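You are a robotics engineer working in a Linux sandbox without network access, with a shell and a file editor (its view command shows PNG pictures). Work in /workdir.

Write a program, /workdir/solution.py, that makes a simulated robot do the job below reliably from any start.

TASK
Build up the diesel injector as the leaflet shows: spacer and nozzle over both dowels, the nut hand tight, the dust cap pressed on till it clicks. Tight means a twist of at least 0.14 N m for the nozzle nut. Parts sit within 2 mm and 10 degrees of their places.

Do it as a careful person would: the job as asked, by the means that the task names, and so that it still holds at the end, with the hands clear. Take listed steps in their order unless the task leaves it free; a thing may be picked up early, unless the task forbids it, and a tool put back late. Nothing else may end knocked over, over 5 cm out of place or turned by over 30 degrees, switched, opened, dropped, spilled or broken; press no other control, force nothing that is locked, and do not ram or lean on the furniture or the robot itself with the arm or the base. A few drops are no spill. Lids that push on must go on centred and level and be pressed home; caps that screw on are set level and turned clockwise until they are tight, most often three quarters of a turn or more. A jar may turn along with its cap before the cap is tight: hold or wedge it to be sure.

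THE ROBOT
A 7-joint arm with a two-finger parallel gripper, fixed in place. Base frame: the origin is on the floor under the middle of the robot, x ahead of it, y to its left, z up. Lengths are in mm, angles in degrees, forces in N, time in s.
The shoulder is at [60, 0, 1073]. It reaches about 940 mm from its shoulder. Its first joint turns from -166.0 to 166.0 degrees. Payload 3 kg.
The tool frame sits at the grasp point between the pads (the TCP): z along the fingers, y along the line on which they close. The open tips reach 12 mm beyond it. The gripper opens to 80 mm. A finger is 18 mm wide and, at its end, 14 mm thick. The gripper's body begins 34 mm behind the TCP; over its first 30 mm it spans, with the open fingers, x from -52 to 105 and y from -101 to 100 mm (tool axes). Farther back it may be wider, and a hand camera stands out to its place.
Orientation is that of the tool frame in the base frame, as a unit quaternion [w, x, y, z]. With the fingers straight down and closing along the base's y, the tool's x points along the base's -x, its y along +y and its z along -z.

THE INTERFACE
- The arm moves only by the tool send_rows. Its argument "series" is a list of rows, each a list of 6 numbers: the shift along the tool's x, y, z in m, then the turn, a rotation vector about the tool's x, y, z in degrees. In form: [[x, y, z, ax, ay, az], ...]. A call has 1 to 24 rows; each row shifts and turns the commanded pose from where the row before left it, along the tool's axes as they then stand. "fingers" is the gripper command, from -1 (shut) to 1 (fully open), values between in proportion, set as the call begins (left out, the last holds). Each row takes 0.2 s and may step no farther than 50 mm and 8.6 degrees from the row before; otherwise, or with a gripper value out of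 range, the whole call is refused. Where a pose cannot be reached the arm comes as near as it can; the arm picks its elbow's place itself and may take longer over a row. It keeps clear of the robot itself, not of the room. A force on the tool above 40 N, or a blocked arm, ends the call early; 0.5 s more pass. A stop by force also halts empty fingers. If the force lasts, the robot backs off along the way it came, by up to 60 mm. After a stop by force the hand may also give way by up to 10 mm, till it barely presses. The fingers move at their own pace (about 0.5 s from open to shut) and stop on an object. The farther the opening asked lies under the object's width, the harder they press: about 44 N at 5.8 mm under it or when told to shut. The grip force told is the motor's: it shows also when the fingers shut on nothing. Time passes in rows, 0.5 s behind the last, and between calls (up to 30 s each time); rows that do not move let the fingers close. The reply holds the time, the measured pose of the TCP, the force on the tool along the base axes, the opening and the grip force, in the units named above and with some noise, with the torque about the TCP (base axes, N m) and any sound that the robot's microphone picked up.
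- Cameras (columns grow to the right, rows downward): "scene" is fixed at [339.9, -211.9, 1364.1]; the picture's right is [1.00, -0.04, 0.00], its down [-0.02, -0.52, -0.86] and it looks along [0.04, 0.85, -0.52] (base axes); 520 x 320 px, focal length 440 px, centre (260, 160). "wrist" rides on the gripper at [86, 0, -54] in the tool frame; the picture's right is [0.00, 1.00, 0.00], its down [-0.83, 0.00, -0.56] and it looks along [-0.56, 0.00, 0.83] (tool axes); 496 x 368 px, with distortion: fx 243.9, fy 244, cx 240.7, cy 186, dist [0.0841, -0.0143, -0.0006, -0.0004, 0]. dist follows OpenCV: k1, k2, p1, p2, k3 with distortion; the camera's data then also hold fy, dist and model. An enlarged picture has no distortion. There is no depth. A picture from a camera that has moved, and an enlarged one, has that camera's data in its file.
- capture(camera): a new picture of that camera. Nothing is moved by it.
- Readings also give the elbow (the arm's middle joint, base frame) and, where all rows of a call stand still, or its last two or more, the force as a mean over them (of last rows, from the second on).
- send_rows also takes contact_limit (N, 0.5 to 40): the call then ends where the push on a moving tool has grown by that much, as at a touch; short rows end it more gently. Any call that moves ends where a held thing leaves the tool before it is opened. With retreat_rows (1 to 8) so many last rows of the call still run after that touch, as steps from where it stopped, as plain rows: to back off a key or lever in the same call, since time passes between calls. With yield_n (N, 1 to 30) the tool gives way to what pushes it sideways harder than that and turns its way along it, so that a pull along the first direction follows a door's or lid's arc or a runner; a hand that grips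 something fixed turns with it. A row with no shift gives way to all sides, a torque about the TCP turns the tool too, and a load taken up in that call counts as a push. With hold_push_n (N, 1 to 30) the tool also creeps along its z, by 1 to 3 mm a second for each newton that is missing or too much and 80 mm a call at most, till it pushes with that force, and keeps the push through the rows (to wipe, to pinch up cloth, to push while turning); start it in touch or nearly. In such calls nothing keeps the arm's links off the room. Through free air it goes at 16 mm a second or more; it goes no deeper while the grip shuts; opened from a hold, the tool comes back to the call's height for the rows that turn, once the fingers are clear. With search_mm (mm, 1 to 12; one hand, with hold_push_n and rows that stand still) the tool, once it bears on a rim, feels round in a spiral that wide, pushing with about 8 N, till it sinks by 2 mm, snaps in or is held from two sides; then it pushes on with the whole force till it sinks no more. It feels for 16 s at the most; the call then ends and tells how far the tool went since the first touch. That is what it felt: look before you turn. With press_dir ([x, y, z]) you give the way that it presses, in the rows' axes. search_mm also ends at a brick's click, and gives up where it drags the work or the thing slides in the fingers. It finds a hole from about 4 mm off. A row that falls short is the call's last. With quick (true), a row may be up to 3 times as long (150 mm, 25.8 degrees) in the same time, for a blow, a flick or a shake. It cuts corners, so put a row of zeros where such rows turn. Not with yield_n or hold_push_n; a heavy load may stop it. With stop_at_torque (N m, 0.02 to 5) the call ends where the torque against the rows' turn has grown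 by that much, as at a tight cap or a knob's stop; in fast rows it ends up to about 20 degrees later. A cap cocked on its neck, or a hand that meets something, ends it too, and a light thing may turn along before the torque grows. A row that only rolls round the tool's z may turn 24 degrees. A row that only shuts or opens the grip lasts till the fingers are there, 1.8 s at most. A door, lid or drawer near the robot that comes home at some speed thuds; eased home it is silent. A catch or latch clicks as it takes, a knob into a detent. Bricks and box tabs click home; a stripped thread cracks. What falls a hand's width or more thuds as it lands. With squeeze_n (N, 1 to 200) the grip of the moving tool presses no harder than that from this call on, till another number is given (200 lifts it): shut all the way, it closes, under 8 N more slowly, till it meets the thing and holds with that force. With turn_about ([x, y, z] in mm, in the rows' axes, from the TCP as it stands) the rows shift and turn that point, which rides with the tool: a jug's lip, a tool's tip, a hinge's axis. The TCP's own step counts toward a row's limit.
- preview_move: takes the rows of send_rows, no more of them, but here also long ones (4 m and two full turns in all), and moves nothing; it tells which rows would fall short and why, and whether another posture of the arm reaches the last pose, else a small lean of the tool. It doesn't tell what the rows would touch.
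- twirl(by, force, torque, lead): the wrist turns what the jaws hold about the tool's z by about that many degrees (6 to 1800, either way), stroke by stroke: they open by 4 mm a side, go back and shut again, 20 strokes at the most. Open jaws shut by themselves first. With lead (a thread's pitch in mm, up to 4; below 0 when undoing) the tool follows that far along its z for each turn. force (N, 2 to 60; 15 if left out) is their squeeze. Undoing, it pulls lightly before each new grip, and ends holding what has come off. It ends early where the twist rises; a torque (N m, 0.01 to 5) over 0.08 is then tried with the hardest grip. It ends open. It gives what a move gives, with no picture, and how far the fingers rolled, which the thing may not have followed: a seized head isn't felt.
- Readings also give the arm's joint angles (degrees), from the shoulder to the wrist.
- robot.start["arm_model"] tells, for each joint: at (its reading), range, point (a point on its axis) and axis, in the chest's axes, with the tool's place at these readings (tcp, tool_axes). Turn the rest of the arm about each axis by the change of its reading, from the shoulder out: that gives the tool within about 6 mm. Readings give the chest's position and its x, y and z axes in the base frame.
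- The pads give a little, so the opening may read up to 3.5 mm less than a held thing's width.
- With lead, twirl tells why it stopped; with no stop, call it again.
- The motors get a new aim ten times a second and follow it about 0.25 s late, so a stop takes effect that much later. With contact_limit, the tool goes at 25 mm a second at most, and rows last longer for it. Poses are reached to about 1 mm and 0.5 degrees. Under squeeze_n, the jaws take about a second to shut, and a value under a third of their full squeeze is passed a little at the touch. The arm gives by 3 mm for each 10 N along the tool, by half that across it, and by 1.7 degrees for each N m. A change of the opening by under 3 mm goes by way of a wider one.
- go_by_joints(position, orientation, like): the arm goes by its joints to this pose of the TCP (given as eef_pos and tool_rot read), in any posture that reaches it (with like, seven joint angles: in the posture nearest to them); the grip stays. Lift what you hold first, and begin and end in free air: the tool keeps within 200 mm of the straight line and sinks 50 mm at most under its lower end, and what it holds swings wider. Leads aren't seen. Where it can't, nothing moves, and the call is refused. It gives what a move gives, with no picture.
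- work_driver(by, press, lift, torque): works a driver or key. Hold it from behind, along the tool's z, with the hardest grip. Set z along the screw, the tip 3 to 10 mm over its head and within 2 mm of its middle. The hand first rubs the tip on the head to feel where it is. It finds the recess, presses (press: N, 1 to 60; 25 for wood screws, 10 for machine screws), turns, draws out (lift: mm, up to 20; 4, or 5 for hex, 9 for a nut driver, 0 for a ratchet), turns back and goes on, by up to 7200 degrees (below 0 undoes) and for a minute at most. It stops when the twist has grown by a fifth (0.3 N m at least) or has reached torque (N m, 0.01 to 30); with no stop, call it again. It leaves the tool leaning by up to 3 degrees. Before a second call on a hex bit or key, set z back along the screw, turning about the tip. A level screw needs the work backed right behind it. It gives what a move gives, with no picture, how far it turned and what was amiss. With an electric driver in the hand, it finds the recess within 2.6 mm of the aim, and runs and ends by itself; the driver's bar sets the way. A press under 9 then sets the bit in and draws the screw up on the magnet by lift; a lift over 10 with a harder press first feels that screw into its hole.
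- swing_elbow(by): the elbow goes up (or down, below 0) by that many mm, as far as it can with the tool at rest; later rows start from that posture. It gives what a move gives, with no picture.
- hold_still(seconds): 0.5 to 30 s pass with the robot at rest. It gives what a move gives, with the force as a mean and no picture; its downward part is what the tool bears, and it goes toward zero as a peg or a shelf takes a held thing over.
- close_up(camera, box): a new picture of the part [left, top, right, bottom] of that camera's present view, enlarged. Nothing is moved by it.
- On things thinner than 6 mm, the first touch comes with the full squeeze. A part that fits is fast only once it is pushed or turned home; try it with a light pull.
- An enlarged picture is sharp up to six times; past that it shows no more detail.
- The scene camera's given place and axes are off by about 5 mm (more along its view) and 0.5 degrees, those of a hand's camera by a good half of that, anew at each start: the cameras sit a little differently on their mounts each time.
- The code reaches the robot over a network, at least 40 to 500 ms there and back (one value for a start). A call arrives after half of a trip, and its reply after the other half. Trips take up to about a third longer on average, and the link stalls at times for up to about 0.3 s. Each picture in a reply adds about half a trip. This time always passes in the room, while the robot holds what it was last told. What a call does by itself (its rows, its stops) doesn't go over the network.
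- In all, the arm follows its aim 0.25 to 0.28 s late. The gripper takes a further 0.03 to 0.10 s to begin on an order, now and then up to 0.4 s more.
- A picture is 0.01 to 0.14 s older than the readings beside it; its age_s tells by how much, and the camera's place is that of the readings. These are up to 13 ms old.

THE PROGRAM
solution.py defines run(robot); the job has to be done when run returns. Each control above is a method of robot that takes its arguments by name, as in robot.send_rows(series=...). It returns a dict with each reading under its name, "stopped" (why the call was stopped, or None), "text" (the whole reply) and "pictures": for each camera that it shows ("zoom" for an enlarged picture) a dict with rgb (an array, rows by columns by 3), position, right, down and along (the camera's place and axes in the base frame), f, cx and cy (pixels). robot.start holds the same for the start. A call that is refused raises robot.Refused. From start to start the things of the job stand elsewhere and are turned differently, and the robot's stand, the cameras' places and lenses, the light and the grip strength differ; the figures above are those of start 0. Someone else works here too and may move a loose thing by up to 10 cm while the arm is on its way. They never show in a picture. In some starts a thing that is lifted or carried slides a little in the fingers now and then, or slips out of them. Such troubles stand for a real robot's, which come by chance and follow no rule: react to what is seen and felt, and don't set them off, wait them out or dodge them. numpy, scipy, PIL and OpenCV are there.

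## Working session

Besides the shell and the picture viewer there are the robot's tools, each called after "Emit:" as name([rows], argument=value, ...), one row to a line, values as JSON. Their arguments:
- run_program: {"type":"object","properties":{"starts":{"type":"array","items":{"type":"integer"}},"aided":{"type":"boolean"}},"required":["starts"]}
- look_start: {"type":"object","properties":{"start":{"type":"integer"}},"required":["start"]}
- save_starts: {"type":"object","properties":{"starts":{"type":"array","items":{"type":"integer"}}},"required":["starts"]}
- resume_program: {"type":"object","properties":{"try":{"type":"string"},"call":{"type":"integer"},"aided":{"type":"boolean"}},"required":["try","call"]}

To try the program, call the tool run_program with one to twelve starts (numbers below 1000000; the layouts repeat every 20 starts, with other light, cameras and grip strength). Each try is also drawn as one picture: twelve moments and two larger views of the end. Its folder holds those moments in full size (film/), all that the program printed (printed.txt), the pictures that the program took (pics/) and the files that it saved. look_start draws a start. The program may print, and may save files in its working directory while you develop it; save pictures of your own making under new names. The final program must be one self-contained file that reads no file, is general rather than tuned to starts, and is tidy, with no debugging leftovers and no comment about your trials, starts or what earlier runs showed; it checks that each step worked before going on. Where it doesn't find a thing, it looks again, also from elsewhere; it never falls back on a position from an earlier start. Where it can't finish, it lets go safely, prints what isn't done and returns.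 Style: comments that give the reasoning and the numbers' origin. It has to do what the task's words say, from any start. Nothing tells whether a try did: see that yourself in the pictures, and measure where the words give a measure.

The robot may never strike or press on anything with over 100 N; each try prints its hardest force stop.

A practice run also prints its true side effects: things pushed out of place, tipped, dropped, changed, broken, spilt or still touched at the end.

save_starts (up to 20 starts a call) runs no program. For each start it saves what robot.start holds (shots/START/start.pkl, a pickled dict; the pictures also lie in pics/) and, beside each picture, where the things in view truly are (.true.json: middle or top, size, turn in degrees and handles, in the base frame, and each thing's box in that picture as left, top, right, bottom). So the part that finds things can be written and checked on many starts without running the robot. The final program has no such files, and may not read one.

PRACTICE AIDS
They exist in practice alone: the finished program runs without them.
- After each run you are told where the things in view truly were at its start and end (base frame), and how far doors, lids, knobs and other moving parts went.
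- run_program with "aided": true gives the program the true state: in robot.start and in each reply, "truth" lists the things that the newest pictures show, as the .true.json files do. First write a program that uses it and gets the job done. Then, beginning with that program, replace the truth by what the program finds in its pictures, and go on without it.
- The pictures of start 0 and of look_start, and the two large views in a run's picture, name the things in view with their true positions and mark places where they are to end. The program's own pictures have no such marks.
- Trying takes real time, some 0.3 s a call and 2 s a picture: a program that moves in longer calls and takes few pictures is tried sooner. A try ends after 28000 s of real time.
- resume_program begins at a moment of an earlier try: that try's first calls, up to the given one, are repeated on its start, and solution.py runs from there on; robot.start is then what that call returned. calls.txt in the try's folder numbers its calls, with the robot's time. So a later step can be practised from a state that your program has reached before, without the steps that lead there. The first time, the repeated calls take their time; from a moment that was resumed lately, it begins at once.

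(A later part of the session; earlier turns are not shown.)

```bash
cd /workdir && cat src/30_vision.py src/40_arm.py
```

```text
# ---------------------------------------------------------------- pictures

MAYBE = 0.5     # worth a closer look: a part that is half hidden scores this much
THERE = 0.65    # enough where no other thing can be: on the fixture, or between the fingers
SEEN = 0.8      # clutter such as bolt heads and tray corners scores under 0.75
CLEAR = 1.0     # no other part or posture scores this much by mistake


def stated_frame(picture):
    """The camera's pose as the robot states it: x to the right, y down, z along the view."""
    frame = pose(picture["position"])
    axes = np.array([picture["right"], picture["down"], picture["along"]], float).T
    frame[:3, :3] = Rotation.from_matrix(axes).as_matrix()
    return frame


class View:
    """A picture without distortion, and the camera's pose corrected by its mounting error.

    hand: the tool's pose and the fingers' opening, if the picture is the hand camera's
    """

    def __init__(self, picture, mount_error=np.eye(4), hand=None):
        self.rgb = np.asarray(picture["rgb"])
        self.hand = hand
        self.stated = stated_frame(picture)
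        self.frame = self.stated @ mount_error
        self.into_camera = inverse(self.frame)
        self.f = float(picture["f"])
        # Array indices count from the middle of the first pixel.
        self.centre = np.array([picture["cx"], picture["cy"]], float) - 0.5
        self.size = np.array(self.rgb.shape[1::-1])
        # The root evens out edges on the black nut and on bright steel.
        self.smooth = cv2.GaussianBlur(np.sqrt(self.rgb.astype(np.float32)), (0, 0), 1.0)
        gx, gy = (cv2.Sobel(self.smooth, -1, d, 1 - d, scale=1 / 8) for d in (1, 0))
        self.slope = np.sqrt((gx * gx + gy * gy).sum(2))
        self.faint = max(0.06, 3 * float(np.median(self.slope)))    # weaker slopes are grain
        # Edge directions with their angle doubled, so that light-to-dark equals dark-to-light.
        doubled = np.dstack([(gx * gx - gy * gy).sum(2), (2 * gx * gy).sum(2)])
        self.field = doubled / (self.slope ** 2 + self.faint ** 2)[..., None]

    @property
    def eye(self):
        return self.frame[:3, 3]

    def project(self, points):
        points = apply(self.into_camera, points)
        return self.centre + self.f * points[..., :2] / np.maximum(points[..., 2:], 1e-3)

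    def shows(self, pixels, margin=0):
        return ((pixels >= margin) & (pixels <= self.size - 1 - margin)).all(-1)

    def on_plane(self, pixels, height):
        """Where the rays of the pixels come down to this height."""
        flat = (pixels - self.centre) / self.f
        rays = flat @ self.frame[:3, :2].T + self.frame[:3, 2]
        return self.eye + rays * (height - self.eye[2]) / rays[..., 2:]

    def behind_fingers(self, points):
        """Which points are hidden by the fingers' sides that face the hand camera."""
        if self.hand is None:
            return np.zeros(len(points), bool)
        tool, opening = self.hand
        points, eye = apply(inverse(tool), points), apply(inverse(tool), self.eye)
        share = (FINGER_HALF - points[:, :1]) / (eye[0] - points[:, :1])
        _, y, z = (points + share * (eye - points)).T
        return (share[:, 0] > 0) & (z < FINGERTIP) & (np.abs(np.abs(y) - opening / 2 - 10) < 10)

    def edges(self, shape, place):
        """The shape's edge points that can be seen, and their directions, in its own frame."""
        points, directions = shape.edges(apply(inverse(place), self.eye))
        seen = ~self.behind_fingers(apply(place, points))
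        return points[seen], directions[seen]

    def outline(self, edges, place):
        """Edge points in the picture, their normals, and how far each edge is seen side-on."""
        points, ahead = apply(place, edges[0]), apply(place, edges[0] + 0.01 * edges[1])
        pixels = self.project(points)
        normals = unit(self.project(ahead) - pixels)[:, ::-1] * [1, -1]
        return pixels, normals, length(np.cross(unit(ahead - points), unit(points - self.eye)))

    def support(self, shape, place):
        """For each edge point of the shape: its normal, its weight, and from -1 to 1 how well
        the picture has an edge there that runs the same way."""
        pixels, normals, weight = self.outline(self.edges(shape, place), place)
        if self.shows(pixels).sum() < 20:
            return np.eye(2), np.ones(2), np.zeros(2)
        return normals, weight, (sample(self.field, pixels) * doubled_angle(normals)).sum(1)

    def evidence(self, shape, place):
        """The amount of edge that the shape explains, less what it shows in vain."""
        _, weight, found = self.support(shape, place)
        return weight @ (found - 0.4)

    def score(self, shape, place):
        """How well the picture bears out the shape at this place: SEEN and more for a true one.

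        Up to 1 comes from the edges that run in the worst direction, so a straight edge such as
        the bench's earns nothing. About 0.5 more comes with the evidence, so a whole nut wins
        over a spacer that fits a highlight on it.
        """
        normals, weight, found = self.support(shape, place)
        ways = np.array([toward(angle)[:2] for angle in range(0, 180, 15)])
        shares = weight * (ways @ normals.T) ** 2
        return (shares @ found / shares.sum(1)).min() + self.evidence(shape, place) / 250

    def covered(self, points):
        """A mask of the patch of picture that the points span."""
        corners = cv2.convexHull(np.int32(np.clip(self.project(points), -1e4, 1e4)))
        return cv2.fillConvexPoly(np.zeros(self.size[::-1], np.uint8), corners, 1)

    def red_share(self, points):
        """How much of that patch is red. The cap has over twice as much red as green."""
        colours = self.rgb[self.covered(points) > 0]
        return np.sum(colours[:, 0] > 1.5 * colours[:, 1] + 5) / max(len(colours), 1)

    def search(self, shape, guesses, reach, slack):
        """Slides each guess by up to reach over the picture; returns (match, pose), best first.

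        The part keeps its height. Edges may be off by about slack.
        """
        distance = length(guesses[0][:3, 3] - self.eye)
        per_mm = self.f / distance
        step = max(1, int(per_mm * slack / 1.5))
        field = cv2.GaussianBlur(self.field, (0, 0), max(0.6, per_mm * slack / 2))[::step, ::step]
        span = int(np.ceil(reach * per_mm / step))
        results = []
        for guess in guesses:
            pixels, normals, weight = self.outline(self.edges(shape, guess), guess)
            if len(pixels) < 20 or (np.ptp(pixels, axis=0) > 3 * self.size).any():
                continue
            cells = np.round(pixels / step).astype(int)
            low, high = cells.min(0), cells.max(0) + 1
            template = np.zeros((*(high - low)[::-1], 2), np.float32)
            np.add.at(template, tuple((cells - low).T[::-1]),
                      doubled_angle(normals) * weight[:, None] / weight.sum())
            offset = np.float32([[1, 0, span - low[0]], [0, 1, span - low[1]]])
            window = cv2.warpAffine(field, offset, tuple(map(int, high - low + 2 * span)))
            _, match, _, best = cv2.minMaxLoc(cv2.matchTemplate(window, template, cv2.TM_CCORR))
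            middle = apply(guess, shape.height / 2 * UP)
            pixel = self.project(middle) + (np.array(best) - span) * step
            results.append((match, moved(guess, self.on_plane(pixel, middle[2]) - middle)))
        return sorted(results, key=lambda result: -result[0])

    def edge_pairs(self, edges, place, reach):
        """Pairs edge points with the picture's edges up to reach pixels away."""
        pixels, normals, _ = self.outline(edges, place)
        steps = np.arange(-reach - 1, reach + 1.01, 0.25)
        colours = sample(self.smooth, pixels[:, None] + normals[:, None] * steps[:, None])
        slope, steps = length(colours[:, 8:] - colours[:, :-8]) / 2, steps[4:-4]
        peak = np.zeros(slope.shape, bool)
        peak[:, 1:-1] = (slope[:, 1:-1] >= slope[:, :-2]) & (slope[:, 1:-1] > slope[:, 2:])
        # Among clear edges the nearest counts, not the strongest: chamfers make close pairs.
        clear = peak * slope ** 2 / (slope ** 2 + (2 * self.faint) ** 2)
        best = (clear * np.exp(-(steps / reach) ** 2)).argmax(1)
        weight = clear[np.arange(len(best)), best] * self.shows(pixels, reach + 2)
        return pixels + normals * steps[best][:, None], normals, weight


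def sample(image, pixels):
    """The image's values at these pixels, which need not be whole; 0 outside it."""
    places = np.float32(pixels).reshape(len(pixels), -1, 2)
    return cv2.remap(image, places, None, cv2.INTER_LINEAR).reshape(*pixels.shape[:-1], -1)


def disc(radius):
    return cv2.getStructuringElement(cv2.MORPH_ELLIPSE, (2 * int(radius) + 1,) * 2)


def blobs(mask, least=40):
    """The outline and the filled mask of each patch of more than so many pixels."""
    for contour in cv2.findContours(mask, cv2.RETR_EXTERNAL, cv2.CHAIN_APPROX_NONE)[0]:
        if cv2.contourArea(contour) > least:
            yield contour[:, 0], cv2.drawContours(np.zeros_like(mask), [contour], 0, 1, -1)


def doubled_angle(normals):
    x, y = normals.T
    return np.c_[x * x - y * y, 2 * x * y]


def fit(shape, views, guess, spread, axes=np.eye(3)):
    """The pose near guess that lays the shape's edges on those of the pictures.

    spread: how far it may be off: three shifts along the axes and three turns about them.
    """
    spread = np.maximum(spread, 1e-3)

    def unpack(x):
        return moved(guess, axes @ x[:3], axes @ x[3:])

    def misses(x, pairs):
        place = unpack(x)
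        return np.concatenate([((view.project(apply(place, points)) - found) * normals).sum(1)
                               for view, (points, _), (found, normals, _) in zip(views, edges, pairs)])

    x = np.zeros(6)
    for k, reach in enumerate((7, 5, 4, 3, 2.5, 2, 2)):
        if k % 3 == 0:      # what is hidden changes slowly, and takes long to work out
            edges = [view.edges(shape, unpack(x)) for view in views]
        if min(len(points) for points, _ in edges) < 20:
            break
        pairs = [view.edge_pairs(seen, unpack(x), reach) for view, seen in zip(views, edges)]
        clarity = np.concatenate([pair[2] for pair in pairs])
        start = misses(x, pairs)
        slopes = np.stack([(misses(x + nudge, pairs) - start) / 1e-3
                           for nudge in 1e-3 * np.eye(6)], 1)
        change = np.zeros(6)
        for _ in range(6):
            # Neighbouring points err together, so each counts as if it were 2 pixels off.
            weight = clarity / (1 + ((start + slopes @ change) / (reach / 3)) ** 2) / 2 ** 2
            change = -np.linalg.solve(slopes.T * weight @ slopes + np.diag(spread ** -2),
                                      slopes.T * weight @ start + x / spread ** 2)
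        x += change
    return unpack(x)


def turns_of(shape, place, step):
    """The place with the part turned about its axis in every way that looks different."""
    return [place @ pose(turn=(0, 0, yaw)) for yaw in np.arange(0, shape.period or step, step)]


def depths_of(place, view, depth):
    """The place moved up to depth along its ray, in steps that change its size by 4 %."""
    ray = place[:3, 3] - view.eye
    count = int(depth / (0.04 * length(ray)))
    return [moved(place, 0.04 * k * ray) for k in range(-count, count + 1)]


def locate(shape, view, guesses, reach, spread, axes=np.eye(3), slack=0.35, tries=3):
    """The best fit that grows out of the guesses, as (score, pose)."""
    places = [fit(shape, [view], place, spread, axes)
              for _, place in view.search(shape, guesses, reach, slack)[:tries]]
    return max(((view.score(shape, place), place) for place in places),
               key=lambda result: result[0], default=(0.0, guesses[0]))


def locate_turn(shape, view, place, spread, axes=np.eye(3), reach=1.0):
    """Once the rims have fixed the place, dowels, holes or flats get a search of their own.

    The evidence decides, so a turn gains nothing by hiding a faint hole behind the fingers.
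    """
    turns = [turned for _, turned in view.search(shape, turns_of(shape, place, 5), reach, 0.35)]
    place = max(turns, key=lambda turned: view.evidence(shape, turned), default=place)
    place = fit(shape, [view], place, spread, axes)
    return view.score(shape, place), place


# ---------------------------------------------------------------- the arm

ROWS_PER_CALL = 24
REST = [0.0] * 6
LINK_RADIUS = 58.0      # the wrist's housings are about 100 across


class Stuck(Exception):
    """The job cannot go on."""


def wrist_turn(tool):
    """How far the camera's side is turned from facing the robot.

    The last joint allows about -119 to 209, so the wrap lies in the middle of the gap.
    """
    heading = bearing(tool[:3, 1]) + 90       # the closing line stays level when the hand leans
    return wrap(heading - bearing(tool[:3, 3]) - 180 - 45) + 45


def rows_between(start, target, count):
    """The rows that lead from start to target in count equal steps, on a straight line."""
    shift, turn = (target - start)[:3, 3] / count, turn_of(inverse(start) @ target) / count
    return [np.r_[(start @ pose(turn=k * turn))[:3, :3].T @ shift / 1000, turn].tolist()
            for k in range(count)]


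def way_round(start, target):
    """The poses that lead to target with the hand turning as the last joint allows."""
    turn = (wrist_turn(target) - wrist_turn(start)
            + wrap(bearing(target[:3, 3]) - bearing(start[:3, 3])))
    if abs(turn) < 120:
        return [target]
    return [hand_down((start + target)[:3, 3] / 2, bearing(start[:3, 1]) + 90 + turn / 2), target]


class Arm:
    """Moves the tool to poses in the base frame and takes the pictures."""

    def __init__(self, robot):
        self.robot = robot
        self.state = robot.start
        self.aim = self.pose          # rows count from the commanded pose, which isn't reported
        self.lens = robot.start["pictures"]["wrist"]
        self.mount = inverse(self.pose) @ stated_frame(self.lens)
        self.mount_error = np.eye(4)
        self.shoulder = np.add(robot.start["chest position"], robot.start["arm_model"]["point"][0])
        self.clicked = False
        self.moving = False
        self.shut = False

    @property
    def pose(self):
        w, x, y, z = self.state["tool_rot"]
        result = pose(self.state["eef_pos"])
        result[:3, :3] = Rotation.from_quat([x, y, z, w]).as_matrix()
        return result

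    @property
    def opening(self):
        return self.state["grip_width"]

    @property
    def holding(self):
        return self.shut and self.opening > 3      # the thinnest part is the nozzle's 8.6 stem

    @property
    def force(self):
        return np.array(self.state["contact_force"], float)

    def call(self, control, **arguments):
        """Runs a control; returns whether it ran to its end."""
        self.state = getattr(self.robot, control)(**arguments)
        self.clicked |= any(sound in str(self.state.get("heard")) for sound in ("snap", "click"))
        self.moving = True
        if self.state["stopped"] or self.state.get("heard"): log("  >", control, self.state["time_s"], self.state["stopped"], self.state.get("heard"), self.state["contact_force"], self.opening)
        if self.state["stopped"] or control == "twirl":
            self.aim = self.pose
        return not self.state["stopped"]

    def go(self, target, step, **options):
        """Sends the rows of a straight line; returns whether none was stopped."""
        start = self.aim
        shift = target[:3, 3] - start[:3, 3]
        turn = turn_of(inverse(start) @ target)
        count = max(1, int(np.ceil(max(length(shift) / step, length(turn) / 8))))
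        rows = rows_between(start, target, count)
        for first in range(0, count, ROWS_PER_CALL):
            if not self.call("send_rows", series=rows[first:first + ROWS_PER_CALL], **options):
                if "on the row's line" in self.state["stopped"] and length(turn) < 2:
                    share = (self.pose - start)[:3, 3] @ shift / max(shift @ shift, 1e-9)
                    self.aim = moved(start, np.clip(share, 0, 1) * shift)
                return False
        self.aim = target
        return True

    def move(self, target, step=40.0, **options):
        """Goes in a straight line, at most step a row; returns whether it got there unhindered.

        The aim's orientation is known to half a degree, so a long move can end some mm off.
        """
        for tolerance in 3, 5, 5:
            had = self.holding
            # The news that a part has left the fingers can stop the call after the one it left in.
            if not self.go(target, step, **options) and (had or "left" not in self.state["stopped"]):
                return False
            miss = (self.pose - target)[:3, 3]
            if length(miss) < tolerance + 0.5 * length(self.force):     # it gives 0.3 mm per N
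                return True
            log("  off", tolerance, miss, self.state["text"].split("\n")[0] if length(miss) > 9 else "", self.state["joint angles"] if length(miss) > 9 else "")
            self.aim = moved(target, miss) if angle_between(self.pose, target) < 2 else self.pose
        return False

    def shift(self, by, **options):
        return self.move(moved(self.aim, by), **options)

    def swing(self, target):
        return all(map(self.move, way_round(self.aim, target)))

    def reaches(self, way):
        rows = [rows_between(a, b, 1)[0] for a, b in zip([self.aim] + way, way)]
        try:
            return "fall short" not in self.robot.preview_move(series=rows)["text"]
        except self.robot.Refused:
            return False

    def posture(self, tool):
        """With the elbow up: the wrist's place, its axis, the forearm's line, and down from that.

        The sizes are those of the robot's arm model: the upper arm is 327 long, the forearm 393
        with its axis 12 degrees off that line, and the wrist lies 207 behind the TCP and 88 aside.
        """
        fingers, aside = tool[:3, 2], toward(bearing(tool[:3, 3] - self.shoulder))
        for _ in range(3):
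            wrist = tool[:3, 3] - 207 * fingers - 88 * aside
            stretch, ahead = length(wrist - self.shoulder), toward(bearing(wrist - self.shoulder))
            slope = np.arcsin((wrist - self.shoulder)[2] / stretch) - np.radians(12) - np.arccos(
                min(1, (393 ** 2 + stretch ** 2 - 327 ** 2) / (2 * 393 * stretch)))
            forearm = np.cos(slope) * ahead + np.sin(slope) * UP
            under = np.sin(slope) * ahead - np.cos(slope) * UP
            axis = unit(np.cross(forearm - under, fingers))
            aside = np.cross(fingers, axis)
        return wrist, axis, forearm, under

    def links(self, tool):
        """The middles of balls of LINK_RADIUS that hold the wrist and the forearm's end.

        The forearm joins the wrist from the left.
        """
        wrist, axis, forearm, _ = self.posture(tool)
        return np.array([tool[:3, 3] - 230 * tool[:3, 2], wrist]
                        + [wrist + 70 * axis - back * forearm for back in (0, 60, 120)])

    def strain(self, tool):
        """A penalty for poses near the end of the arm's reach or of a wrist joint's range."""
        wrist, _, forearm, under = self.posture(tool)
        # The hand bends from 33 above the forearm's line to 119 under it.
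        bend = bearing([tool[:3, 2] @ forearm, tool[:3, 2] @ under])
        turn = abs(wrist_turn(tool) - 45)
        return (max(0, length(wrist - self.shoulder) - 665) / 2 + max(0, -5 - bend, bend - 105)
                + turn / 100 + max(0, turn - 135))

    @property
    def twisted(self):
        """Whether the elbow has swung aside, as it does to make up for a wrist at its limit."""
        return abs(self.state["joint angles"][2]) > 30

    def untwist(self, target):
        """Goes to target by the joints, into the posture with the elbow up and the wrist plain."""
        x, y, z, w = Rotation.from_matrix(target[:3, :3]).as_quat()
        plain = [bearing(target[:3, 3] - self.shoulder), -20, 0, 135, 0, 65, -wrist_turn(target)]
        try:
            self.call("go_by_joints", position=target[:3, 3].tolist(), orientation=[w, x, y, z],
                      like=list(map(float, plain)))
        except self.robot.Refused:
            return
        self.aim = self.pose
        log("untwisted", np.round(self.state["joint angles"]))

    def rest(self):
        self.call("send_rows", series=[REST])
        self.moving = False

    def settle(self, target, within, **options):
        """Corrects the aim until the tool is truly within that distance of target, sideways,
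        and within about 1 of its height.

        Each joint sticks and then slips by about 0.1 degrees, 1 mm at the tool, so a small
        correction may do nothing or too much. Half corrections are repeated till one lands.
        """
        if not self.move(target, **options):
            return False
        for _ in range(12):
            miss = (target - self.pose)[:3, 3]
            if length(miss[:2]) <= within and abs(miss[2]) <= 1.2:
                break
            if not self.shift(0.5 * miss * [1, 1, 0.5]):
                return False
        # The offset that has built up is what it takes to be at target: keep it from here on.
        self.aim = target
        return True

    def set_fingers(self, opening):
        for _ in range(3):      # a stop by force halts the fingers too
            if self.call("send_rows", series=[REST], fingers=2 * opening / FULL_OPENING - 1):
                break
        self.shut = opening == 0

    def enlarge(self, *box):
        """A picture of this part of the hand camera's view, in shares of its width and height."""
        if self.moving:     # a picture is older than its readings, and the arm creeps after a move
            self.rest()
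        box = np.round(np.multiply(box, self.lens["rgb"].shape[1::-1] * 2)).astype(int).tolist()
        picture = self.robot.close_up(camera="wrist", box=box)["pictures"]["zoom"]
        return View(picture, self.mount_error, (self.pose, self.opening))

    def in_picture(self, point):
        """Where the hand camera sees point, in shares of its width and height, and how far off."""
        x, y, z = apply(inverse(self.pose @ self.mount @ self.mount_error), point)
        lens, ray = self.lens, np.array([x, y]) / max(z, 1)
        pixel = [lens["cx"], lens["cy"]] + lens["f"] * (1 + lens["dist"][0] * ray @ ray) * ray
        return pixel / lens["rgb"].shape[1::-1], max(z, 1)

    def sees(self, point):
        """Whether point is in the hand camera's view, clear of the fingers at its lower edge."""
        x, y = self.in_picture(point)[0]
        return 0 < x < 1 and 0 < y < 0.75

    def look(self, point, width):
        """An enlarged picture of the hand camera that is about width across at point."""
        middle, depth = self.in_picture(point)
        half = np.clip(self.lens["f"] * width / depth / self.lens["rgb"].shape[1], 1 / 6, 1) / 2
        middle = np.clip(middle, half, 1 - half)
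        return self.enlarge(*(middle - half), *(middle + half))
```

```bash
cd /workdir && cat src/50_fixture.py src/60_bench.py src/65_finding.py src/68_grips.py
```

```text
# ---------------------------------------------------------------- the fixture

BENCH_GUESS = 740.0     # the usual bench height; the true one follows from the fixture
FACE_HEIGHT = 106.0     # the injector body's top face above the bench
PLATE = np.array([140.0, 100.0, 12.0])      # the fixture's plate; it is long along the dowels
REACH = 1000.0


def blue_fixture(view):
    """Roughly where the middle of the fixture's blue plate is, or None."""
    rgb = cv2.GaussianBlur(view.rgb.astype(np.float32), (0, 0), 1)
    blue = (rgb[..., 2] - rgb[..., 0]) / (rgb[..., 2] + rgb[..., 0] + 10)
    # Most of the room is grey, so the median is the camera's colour cast. The paint is 0.2 above.
    mask = cv2.morphologyEx(np.uint8(blue - np.median(blue) > 0.12), cv2.MORPH_CLOSE, disc(2))
    grey, found = rgb.mean(2), []
    for contour, blob in blobs(mask):
        outline = view.on_plane(contour, BENCH_GUESS + PLATE[2])
        middle, sides, _ = cv2.minAreaRect(np.float32(outline[:, :2]))
        miss = length(np.log(np.maximum(sorted(sides)[::-1], 1) / PLATE[:2]))
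        if miss < 0.6 and length(middle) < REACH:
            around = cv2.dilate(blob, disc(5)) > cv2.dilate(blob, disc(2))
            # Its likenesses on the leaflet lie on paper over twice as bright as the blue.
            if np.percentile(grey[around], 75) < 1.6 * np.median(grey[blob > 0]):
                found.append((miss, middle))
    return np.r_[min(found)[1], BENCH_GUESS + FACE_HEIGHT] if found else None


def mount_error_from(views, places):
    """The camera's shift on its mount that makes the places seen agree, and their one point."""
    seen = [apply(inverse(view.frame), place[:3, 3]) for view, place in zip(views, places)]
    rows = [np.c_[np.eye(3), -view.stated[:3, :3]] for view in views]
    sides = [apply(view.stated, point) for view, point in zip(views, seen)]
    # The last three equations lean weakly toward no error at all.
    x = np.linalg.lstsq(np.vstack(rows + [np.c_[np.zeros((3, 3)), 0.05 * np.eye(3)]]),
                        np.concatenate(sides + [np.zeros(3)]), rcond=None)[0]
    return pose(x[3:]), x[:3]


def measure_body(arm, spot):
    """The pose of the injector body on the fixture near spot, or None.

    The hand camera is some mm off its stated place, and the dowels allow about 1 mm. Seen with
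    the hand turned and leaning in several ways, the body tells both its own place and that error.
    It is seen where a held part will be, so what error is left is the same for both.
    """
    facing = bearing(spot) + 180
    arm.swing(hand_down([*spot[:2], max(arm.aim[2, 3], spot[2] + 200)], facing))
    arm.move(hand_down(spot + 140 * UP, facing))
    spot = blue_fixture(arm.look(spot - FACE_HEIGHT * UP, 380))
    if spot is None:
        return None
    arm.move(hand_down(spot + 60 * UP, facing))
    view = arm.look(spot, 80)
    guesses = [turned for place in depths_of(upright(spot), view, 25)
               for turned in turns_of(BODY, place, 20)]
    _, body = locate(BODY, view, guesses, 18, (4, 4, 4, 0, 0, 5))
    score, body = locate_turn(BODY, view, body, (4, 4, 4, 0, 0, 3))
    if score < THERE:
        return None
    views, places = [], []
    for turn, lean in (0, 0), (0, 25), (0, -20), (-70, 0), (50, 0), (140, 0):
        arm.swing(hand_down(body[:3, 3], facing + turn, lean) @ pose(-28 * UP))
        view = arm.look(body[:3, 3] + 5 * UP, 56)
        score, place = locate(BODY, view, depths_of(body, view, 10), 14, (4, 4, 4, 0, 0, 2))
        if score > THERE:
            views.append(view)
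            places.append(place)
    if len(views) < 5:
        return None
    arm.mount_error, middle = mount_error_from(views, places)
    yaw = yaw_of(body) + np.median([wrap(yaw_of(place) - yaw_of(body)) for place in places])
    log("LS", middle, round(yaw, 1), arm.mount_error[:3, 3], len(views), max(length(apply(v.stated @ arm.mount_error @ inverse(v.frame), p[:3, 3]) - middle) for v, p in zip(views, places)))
    return upright(middle, yaw)


def find_body(arm):
    """The pose of the injector body. The hand camera helps out if the scene camera misses it."""
    def views():
        yield View(arm.robot.start["pictures"]["scene"])
        yield View(arm.robot.capture(camera="scene")["pictures"]["scene"])
        ahead = bearing(arm.aim[:3, 3])
        for heading in ahead, (ahead + 45) / 2, 45, 0, -45:
            arm.swing(hand_down(500 * toward(heading) + (BENCH_GUESS + 380) * UP, heading + 180))
            yield arm.enlarge(0, 0, 1, 1)

    for view in views():
        spot = blue_fixture(view)
        body = None if spot is None else measure_body(arm, spot)
        if body is not None:
            return body
        arm.shift(max(0, BENCH_GUESS + 380 - arm.aim[2, 3]) * UP)
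    raise Stuck("the injector body was not found")


# ---------------------------------------------------------------- the bench

TRAY = np.array([170.0, 120.0, 12.0])
TRAY_FLOOR = 4.0
LEAFLET = np.array([420.0, 297.0])      # an A3 sheet on a stand
LEAFLET_LEAN = 25.0                     # from upright, away from its front edge
PLAN_CELL = 2.0
PLAN_HALF = np.array([330.0, 560.0])    # how far from the injector the bench is searched
FRONT_EDGE = -245.0                     # the bench ends 215 to 235 in front of the injector


def grid(*spans, step=5.0):
    """Points that fill a box, a rectangle or a line, given as (low, high) along x, y and z."""
    axes = [np.linspace(low, high, int(np.ceil((high - low) / step)) + 1) for low, high in spans]
    return np.stack(np.meshgrid(*axes, indexing="ij"), -1).reshape(-1, 3)


def outside(size, points):
    """How far the points are outside a rectangle of this size around the origin."""
    return (np.abs(points[..., :2]) - size[:2] / 2).max(-1)


def bottom_of(shape, place):
    return apply(place, shape.points)[:, 2].min()


def tray_pattern(points):
    distance = outside(TRAY, points)
    return -np.sign(distance) * (-12 < distance) * (distance < 8)


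def leaflet_pattern(points):
    distance = np.maximum(-points[..., 0], np.abs(points[..., 1]) - LEAFLET[0] / 2)
    return -np.sign(distance) * (np.abs(distance) < 8) * (points[..., 0] < 25)


def hand_boxes(opening):
    """The hand as boxes that run back without end: (least x, most x, half width, front z)."""
    return np.array([
        (-10, 10, opening / 2 + 15, 12), (-11, 11, opening / 2 + 27, -12),      # fingers
        (-20, 20, 103, -34), (-30, 30, 103, -70), (-54, 0, 14, -47),            # body
        (0, 100, 14, -52), (0, 113, 14, -70), (0, 45, 9, -22),      # camera and its line of sight
        (-46, 46, 95, -115)])                                                   # flange


class Bench:
    """What stands on the bench around the injector.

    Its frame has the origin on the bench under the injector, x away from the robot and y along
    the fixture's plate.
    """

    def __init__(self, body):
        self.body = body
        away = bearing(body[:3, 3])
        self.frame = upright(body[:3, 3] - FACE_HEIGHT * UP,
                             away + wrap(yaw_of(body) + 90 - away, 180))
        self.height = self.frame[2, 3]
        self.trays = []
        self.leaflet = np.zeros((0, 3))     # points on its sheet
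        self.loose = {}                     # where each loose part was last seen
        self.built = DOWEL_HEIGHT           # how far the injector now rises over the body's face

    @property
    def fixture(self):
        """Points on each piece of the fixture and the injector. It may stand either way round."""
        x, y, z = PLATE[1] / 2, PLATE[0] / 2, PLATE[2]
        bolts = [grid((-7, 7), (-7, 7), (z + 5, z + 5)) + (37 * i, 57 * j, 0)
                 for i, j in product((-1, 1), repeat=2)]
        return [apply(self.frame, points) for points in bolts + [
            grid((-x, x), (-y, y), (z, z)),
            grid((-20, 20), (-32, 32), (z + 4, 66)),        # jaws
            grid((-8, 8), (-38, 38), (31, 47)),             # their screw
            grid((-30, 30), (-3, 3), (75, 85)),             # the injector's brass stub
            grid((-13, 13), (-13, 13), (66, FACE_HEIGHT + self.built))]]

    def white_things(self, view, height, pattern, reach, yaws):
        """The poses at which a pattern of white (1) and dark (-1) lies at this height."""
        def cells(half):
            spans = [(-side, side) for side in PLAN_CELL * np.ceil(half / PLAN_CELL)]
            return grid(*spans, (height, height), step=PLAN_CELL).reshape(
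                *np.int32(2 * np.ceil(half / PLAN_CELL) + 1), 3)

        grey = view.smooth.mean(2)
        dark, white = np.percentile(grey, (40, 92))     # most of the picture is dark bench
        level = np.float32(np.clip(6 * (grey - dark) / (white - dark) - 2.5, -1, 1))
        points = apply(self.frame, cells(PLAN_HALF))
        plan = cv2.remap(level, np.float32(view.project(points)), None, cv2.INTER_LINEAR)
        around = cells(np.array([reach, reach]))
        kernels = [np.float32(pattern(apply(upright(0, -yaw), around))) for yaw in yaws]
        scores = np.array([cv2.filter2D(plan, -1, kernel / np.abs(kernel).sum(),
                                        borderType=cv2.BORDER_CONSTANT) for kernel in kernels])
        best = scores.max(0)
        peaks = np.argwhere((best > 0.55) & (best == cv2.dilate(best, np.ones((51, 51)))))
        return [upright(points[i, j] - height * UP, yaw_of(self.frame) + yaws[scores[:, i, j].argmax()])
                for i, j in sorted(peaks, key=lambda peak: -best[tuple(peak)])]

    def map(self, view):
        """Finds the trays and the leaflet in a picture of the whole bench."""
        self.trays = self.white_things(view, TRAY[2], tray_pattern, 116, np.arange(0, 180, 3))
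        for edge in self.white_things(view, 0, leaflet_pattern, 220, np.arange(-30, 31, 1.5))[:1]:
            half = LEAFLET[0] / 2
            self.leaflet = apply(edge @ pose(turn=(0, LEAFLET_LEAN, 0)),
                                 grid((0, 0), (-half, half), (0, LEAFLET[1]), step=8))

    def floor(self, point):
        """The height of what a part at this point stands on."""
        if outside(PLATE[1::-1], apply(inverse(self.frame), point)) < 0:
            return self.height + PLATE[2]
        in_tray = any(outside(TRAY, apply(inverse(tray), point)) < 0 for tray in self.trays)
        return self.height + TRAY_FLOOR * in_tray

    def obstacles(self, but=None):
        """Points on all that stands on the bench, but for one part and what it rests on."""
        x, y, z = TRAY[0] / 2, TRAY[1] / 2, TRAY[2]
        rim = grid((-x, x), (-y, y), (z, z), step=3)
        rim = rim[outside(TRAY, rim) > -4]
        points = np.vstack([*self.fixture, self.leaflet, *(apply(tray, rim) for tray in self.trays),
                            *(apply(place, part.shape.points)
                              for part, place in self.loose.items() if part is not but)])
        floor = bottom_of(but.shape, self.loose[but]) if but in self.loose else self.height
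        return points[points[:, 2] > floor + 2]

    def clearance(self, obstacles, tool, opening, links):
        """How far the hand and the wrist's links are from hitting something."""
        low, high, half, front = hand_boxes(opening).T
        corners = np.c_[np.r_[low, high], np.zeros(2 * len(low)), np.r_[front, front]]
        # Only the fingertips are meant to come near the bench.
        if min(apply(tool, corners[corners[:, 2] < 0])[:, 2].min(),
               links[:, 2].min() - LINK_RADIUS) < self.height + 3:
            return -np.inf
        x, y, z = apply(inverse(tool), obstacles).T[..., None]
        gaps = np.maximum(np.maximum(low - x, x - high), np.maximum(abs(y) - half, z - front))
        return min(gaps.min(), cdist(links, obstacles).min() - LINK_RADIUS)

    def spots(self, view):
        """Where something small with edges all round lies, as (promise, point)."""
        def covered(points):
            return cv2.dilate(view.covered(points), disc(4)) > 0

        field = view.field * np.minimum(view.slope / (3 * view.faint), 1)[..., None] ** 2
        if len(self.leaflet):
            field[covered(self.leaflet)] = 0        # it has pictures of the parts
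        sigma = 9 * view.f / length(view.on_plane(view.size / 2, self.height) - view.eye)
        # Along a straight edge the directions add up; round a part they cancel.
        promise = (cv2.GaussianBlur(length(field), (0, 0), sigma)
                   - length(cv2.GaussianBlur(field, (0, 0), sigma)))
        fixture = np.any([covered(points) for points in self.fixture], 0)
        corners = [apply(tray, grid(*((-side / 2, side / 2) for side in TRAY[:2]), (12, 12), step=200))
                   for tray in self.trays]
        for i, j in np.argwhere((promise > 0.15) & (promise == cv2.dilate(promise, disc(sigma)))):
            point = view.on_plane(np.array([j, i]), self.height + 12)
            plan = apply(inverse(self.frame), point)
            if outside(2 * PLAN_HALF, plan) < 0 and plan[0] > FRONT_EDGE:
                clutter = fixture[i, j] or any(length(c - point).min() < 22 for c in corners)
                yield promise[i, j] * (0.3 if clutter else 1), point


# ---------------------------------------------------------------- telling the loose parts apart

STANDING = (3, 3, 1.5, 0, 0, 5)     # how far a fit may shift and turn a part that stands
LYING = (3, 3, 2, 6, 6, 6)
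Sight = namedtuple("Sight", "score part place")


def lowered(shape, place, floor):
    """The place moved up or down till the part touches the floor."""
    return moved(place, (floor - bottom_of(shape, place)) * UP)


def middle_of(part, place):
    return apply(place, part.shape.height / 2 * UP)


def best_first(seen):
    return sorted(seen, key=lambda sight: -sight.score)


def apart(a, b):
    """Whether two sights are of different things; no two parts' middles can be nearer."""
    return length(middle_of(a.part, a.place) - middle_of(b.part, b.place)) > 17


def lies(place):
    return 30 < tilt_of(place) < 150


def freedom(place):
    return LYING if lies(place) else STANDING


def standing(part):
    yield turns_of(part.shape, np.eye(4), 30)


def on_side(part, tilts):
    rolls = (0, 30) if part is NUT_PART else (0,)
    return [upright(0, heading) @ pose(turn=(0, tilt + part.slope, 0)) @ pose(turn=(0, 0, roll))
            for heading, tilt, roll in product(range(0, 360, 10), tilts, rolls)]


def fallen(part):
    if part in (NUT_PART, CAP_PART):    # the nozzle can't stand on its tip; the spacer has no up
        yield turns_of(part.shape, pose(turn=(180, 0, 0)), 30)
    yield on_side(part, [90])


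def propped(part):
    """With one end on a tray's rim or on the fixture's plate."""
    yield on_side(part, [50, 70] if part is SPACER_PART else [70, 110])


def sights(bench, view, point, reach, parts, postures):
    """The two best ways in which one of the parts, in one of these postures, fits near point."""
    def on_floor(part, place, near):
        """The place put on the floor there, with its middle on the ray through near."""
        place = lowered(part.shape, place, bench.floor(near))
        middle = middle_of(part, place)
        return moved(place, view.on_plane(view.project(near), middle[2]) - middle)

    def sight(part, score, place):
        """Only the cap is red, and that shows even when it is half hidden."""
        red = view.red_share(apply(place, part.shape.points))
        return Sight(score * (red > 0.25 if part is CAP_PART else red < 0.5), part, place)

    rough = []
    for part in parts:
        for turned in postures(part):
            guesses = [on_floor(part, place, point) for place in turned]
            rough.append(sight(part, *locate(part.shape, view, guesses, reach, freedom(turned[0]),
                                             slack=1, tries=2 + len(guesses) // 36)))
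    for _, part, place in best_first(rough)[:2]:
        # Its own floor may be another than that of the point at which the search began.
        place = on_floor(part, place, middle_of(part, place))
        yield sight(part, *locate_turn(part.shape, view, place, freedom(place), reach=3))


def identify(bench, view, point, reach, parts, may_have_fallen):
    """What may rest near point: the sights, best first."""
    found = list(sights(bench, view, point, reach, parts, standing))
    for postures in fallen, propped:
        if max(sight.score for sight in found) < CLEAR:
            found += sights(bench, view, point, reach, may_have_fallen, postures)
    log("  id", point.round(), [(round(s, 2), p.name, round(tilt_of(q))) for s, p, q in found])
    return best_first(found)


def assign(seen, least=SEEN):
    """The best choice of one sight for each part, no two of them in the same place.

    From straight above the nozzle looks like the spacer, but the spacer never like the nozzle.
    """
    ranked = [sight for sight in best_first(seen) if sight.score > least]
    options = [[sight for sight in ranked if sight.part is part][:4] + [None] for part in PARTS]
    choices = ([sight for sight in choice if sight] for choice in product(*options))
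    return max((choice for choice in choices if all(apart(*two) for two in combinations(choice, 2))),
               key=lambda choice: sum(sight.score for sight in choice))


# ---------------------------------------------------------------- ways to take a part

# The hand can lean this far before its camera (below 0) or its other side meets the bench:
PICK_LEANS = (-33, 48)      # with the fingertips down at the bench
PLACE_LEANS = (-35, 52)     # and with them on the upper half of a part that stands
ASKEW = [way for way in product((-12, 0, 12), (-12, 0, 12)) if any(way)]      # turn, and shift
GAP = 12.0                  # by how much the fingers open wider than the part

# A penalty of 1 weighs as much as 1 mm less room around the hand.
Grip = namedtuple("Grip", "tool opening penalty")
Hold = namedtuple("Hold", "point heading lean width shallowest penalty")


def tips_over(tool, floor):
    """The tool pose, raised if need be to keep the fingertips 1.5 above the floor."""
    lowest = apply(tool, [(side * FINGER_HALF, 0, FINGERTIP) for side in (-1, 1)])[:, 2].min()
    return moved(tool, max(0, floor + 1.5 - lowest) * UP)


def over_top(point, top, lean):
    """The tool pose at point that leans toward the heading of a lying part's top end."""
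    return hand_down(point, top + 180 * (lean > 0), lean)


def holds_standing(part, place):
    shallowest = place[2, 3] + min(part.shape.height - 6, 13)
    for turn in range(30, 360, 60) if part is NUT_PART else range(0, 360, 10):
        # The fingers hide the nozzle's holes, unless one is in front or they hold it high up.
        hidden = part is NOZZLE_PART and abs(wrap(turn, 180)) > 25
        for lean in 0, -12, 12, -24, 24:
            yield Hold(place[:3, 3] + (part.grip + 6 * hidden) * UP, yaw_of(place) + turn, lean,
                       part.width, shallowest, abs(lean) / 2 + 5 * hidden)


def holds_upside_down(part, place):
    """The hand can't turn it over in one go, so it is first laid on its side."""
    middle = middle_of(part, place)
    for turn, lean in product(range(0, 360, 30), (PICK_LEANS[0], 0, 25, PICK_LEANS[1])):
        yield Hold(middle, yaw_of(place) + turn, lean, 2 * part.shape.radius, middle[2],
                   (50 - abs(lean)) / 10)


def holds_lying(part, place):
    """To stand it up the hand takes it leaning over its top end, and then leans the other way.

    Any other hold only serves to get it out of a tight spot.
    """
    shape, top = part.shape, bearing(place[:3, 2])
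    for along, lean in product({part.handle, *np.linspace(0, shape.height, 5)},
                               (*PICK_LEANS, -25, -15, -1, 1, 15, 30, 40)):
        left = max(0, tilt_of(place) - abs(lean) - abs(PLACE_LEANS[lean < 0]))
        stands = left < part.steady and 0 <= along - part.handle < 8
        point = apply(place, along * UP)
        yield Hold(point, top + 180 * (lean > 0), lean, 2 * shape.radius, point[2] - 3,
                   left / 3 + along - part.handle if stands else
                   18 + abs(lean) / 20 + abs(along - 0.35 * shape.height) / 4)     # by its weight
    middle = middle_of(part, place)
    for side, lean in product((-90, 90), range(-30, 41, 10)):      # by its two ends
        yield Hold(middle, top + side, lean, shape.height, middle[2] + 3 - part.slope,
                   20 + abs(lean) / 20)


def grips(part, place):
    """The ways to take a part as it rests, each with a penalty for what makes it worse."""
    holds = (holds_lying if lies(place) else
             holds_upside_down if tilt_of(place) > 90 else holds_standing)
    floor, ways = bottom_of(part.shape, place), list(holds(part, place))
    if part is SPACER_PART and lies(place):     # either end may become its top
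        ways += holds(part, place @ pose(part.shape.height * UP, (180, 0, 0)))
    for point, heading, lean, width, shallowest, penalty in ways:
        tool = tips_over(hand_down(point, heading, lean), floor)
        yield Grip(tool, width + GAP, penalty)
        # Where room is short the fingers open less, and keep to one side or stay higher up.
        narrow = [Grip(tool, width + GAP / 2, penalty + 4),
                  Grip(moved(tool, -4 * toward(heading)), width + GAP / 2, penalty + 9),
                  Grip(moved(tool, 4 * toward(heading)), width + GAP / 2, penalty + 9),
                  Grip(tips_over(tool, shallowest), width + GAP / 2, penalty + 12)]
        yield from narrow
        # A part that lies can't be knocked over: the fingers may push it round and to their middle.
        for grip, (skew, offset) in product(narrow if lies(place) else [], ASKEW):
            yield Grip(moved(grip.tool, offset * tool[:3, 1], (0, 0, skew)),
                       grip.opening + abs(skew) / 3 + 2 * abs(offset),
                       grip.penalty + abs(skew) / 2 + abs(offset) / 2)


def squeezed(part, place, tool):
    """Where shutting fingers push a part: to their middle, and if it lies, square to them."""
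    across, middle = tool[:3, 1], middle_of(part, place)
    skew = wrap(bearing(across) - bearing(place[:3, 2]), 90) if lies(place) else 0
    place = moved(place, turn=(0, 0, skew))
    return moved(place, middle - middle_of(part, place) + across * (across @ (tool[:3, 3] - middle)))
```

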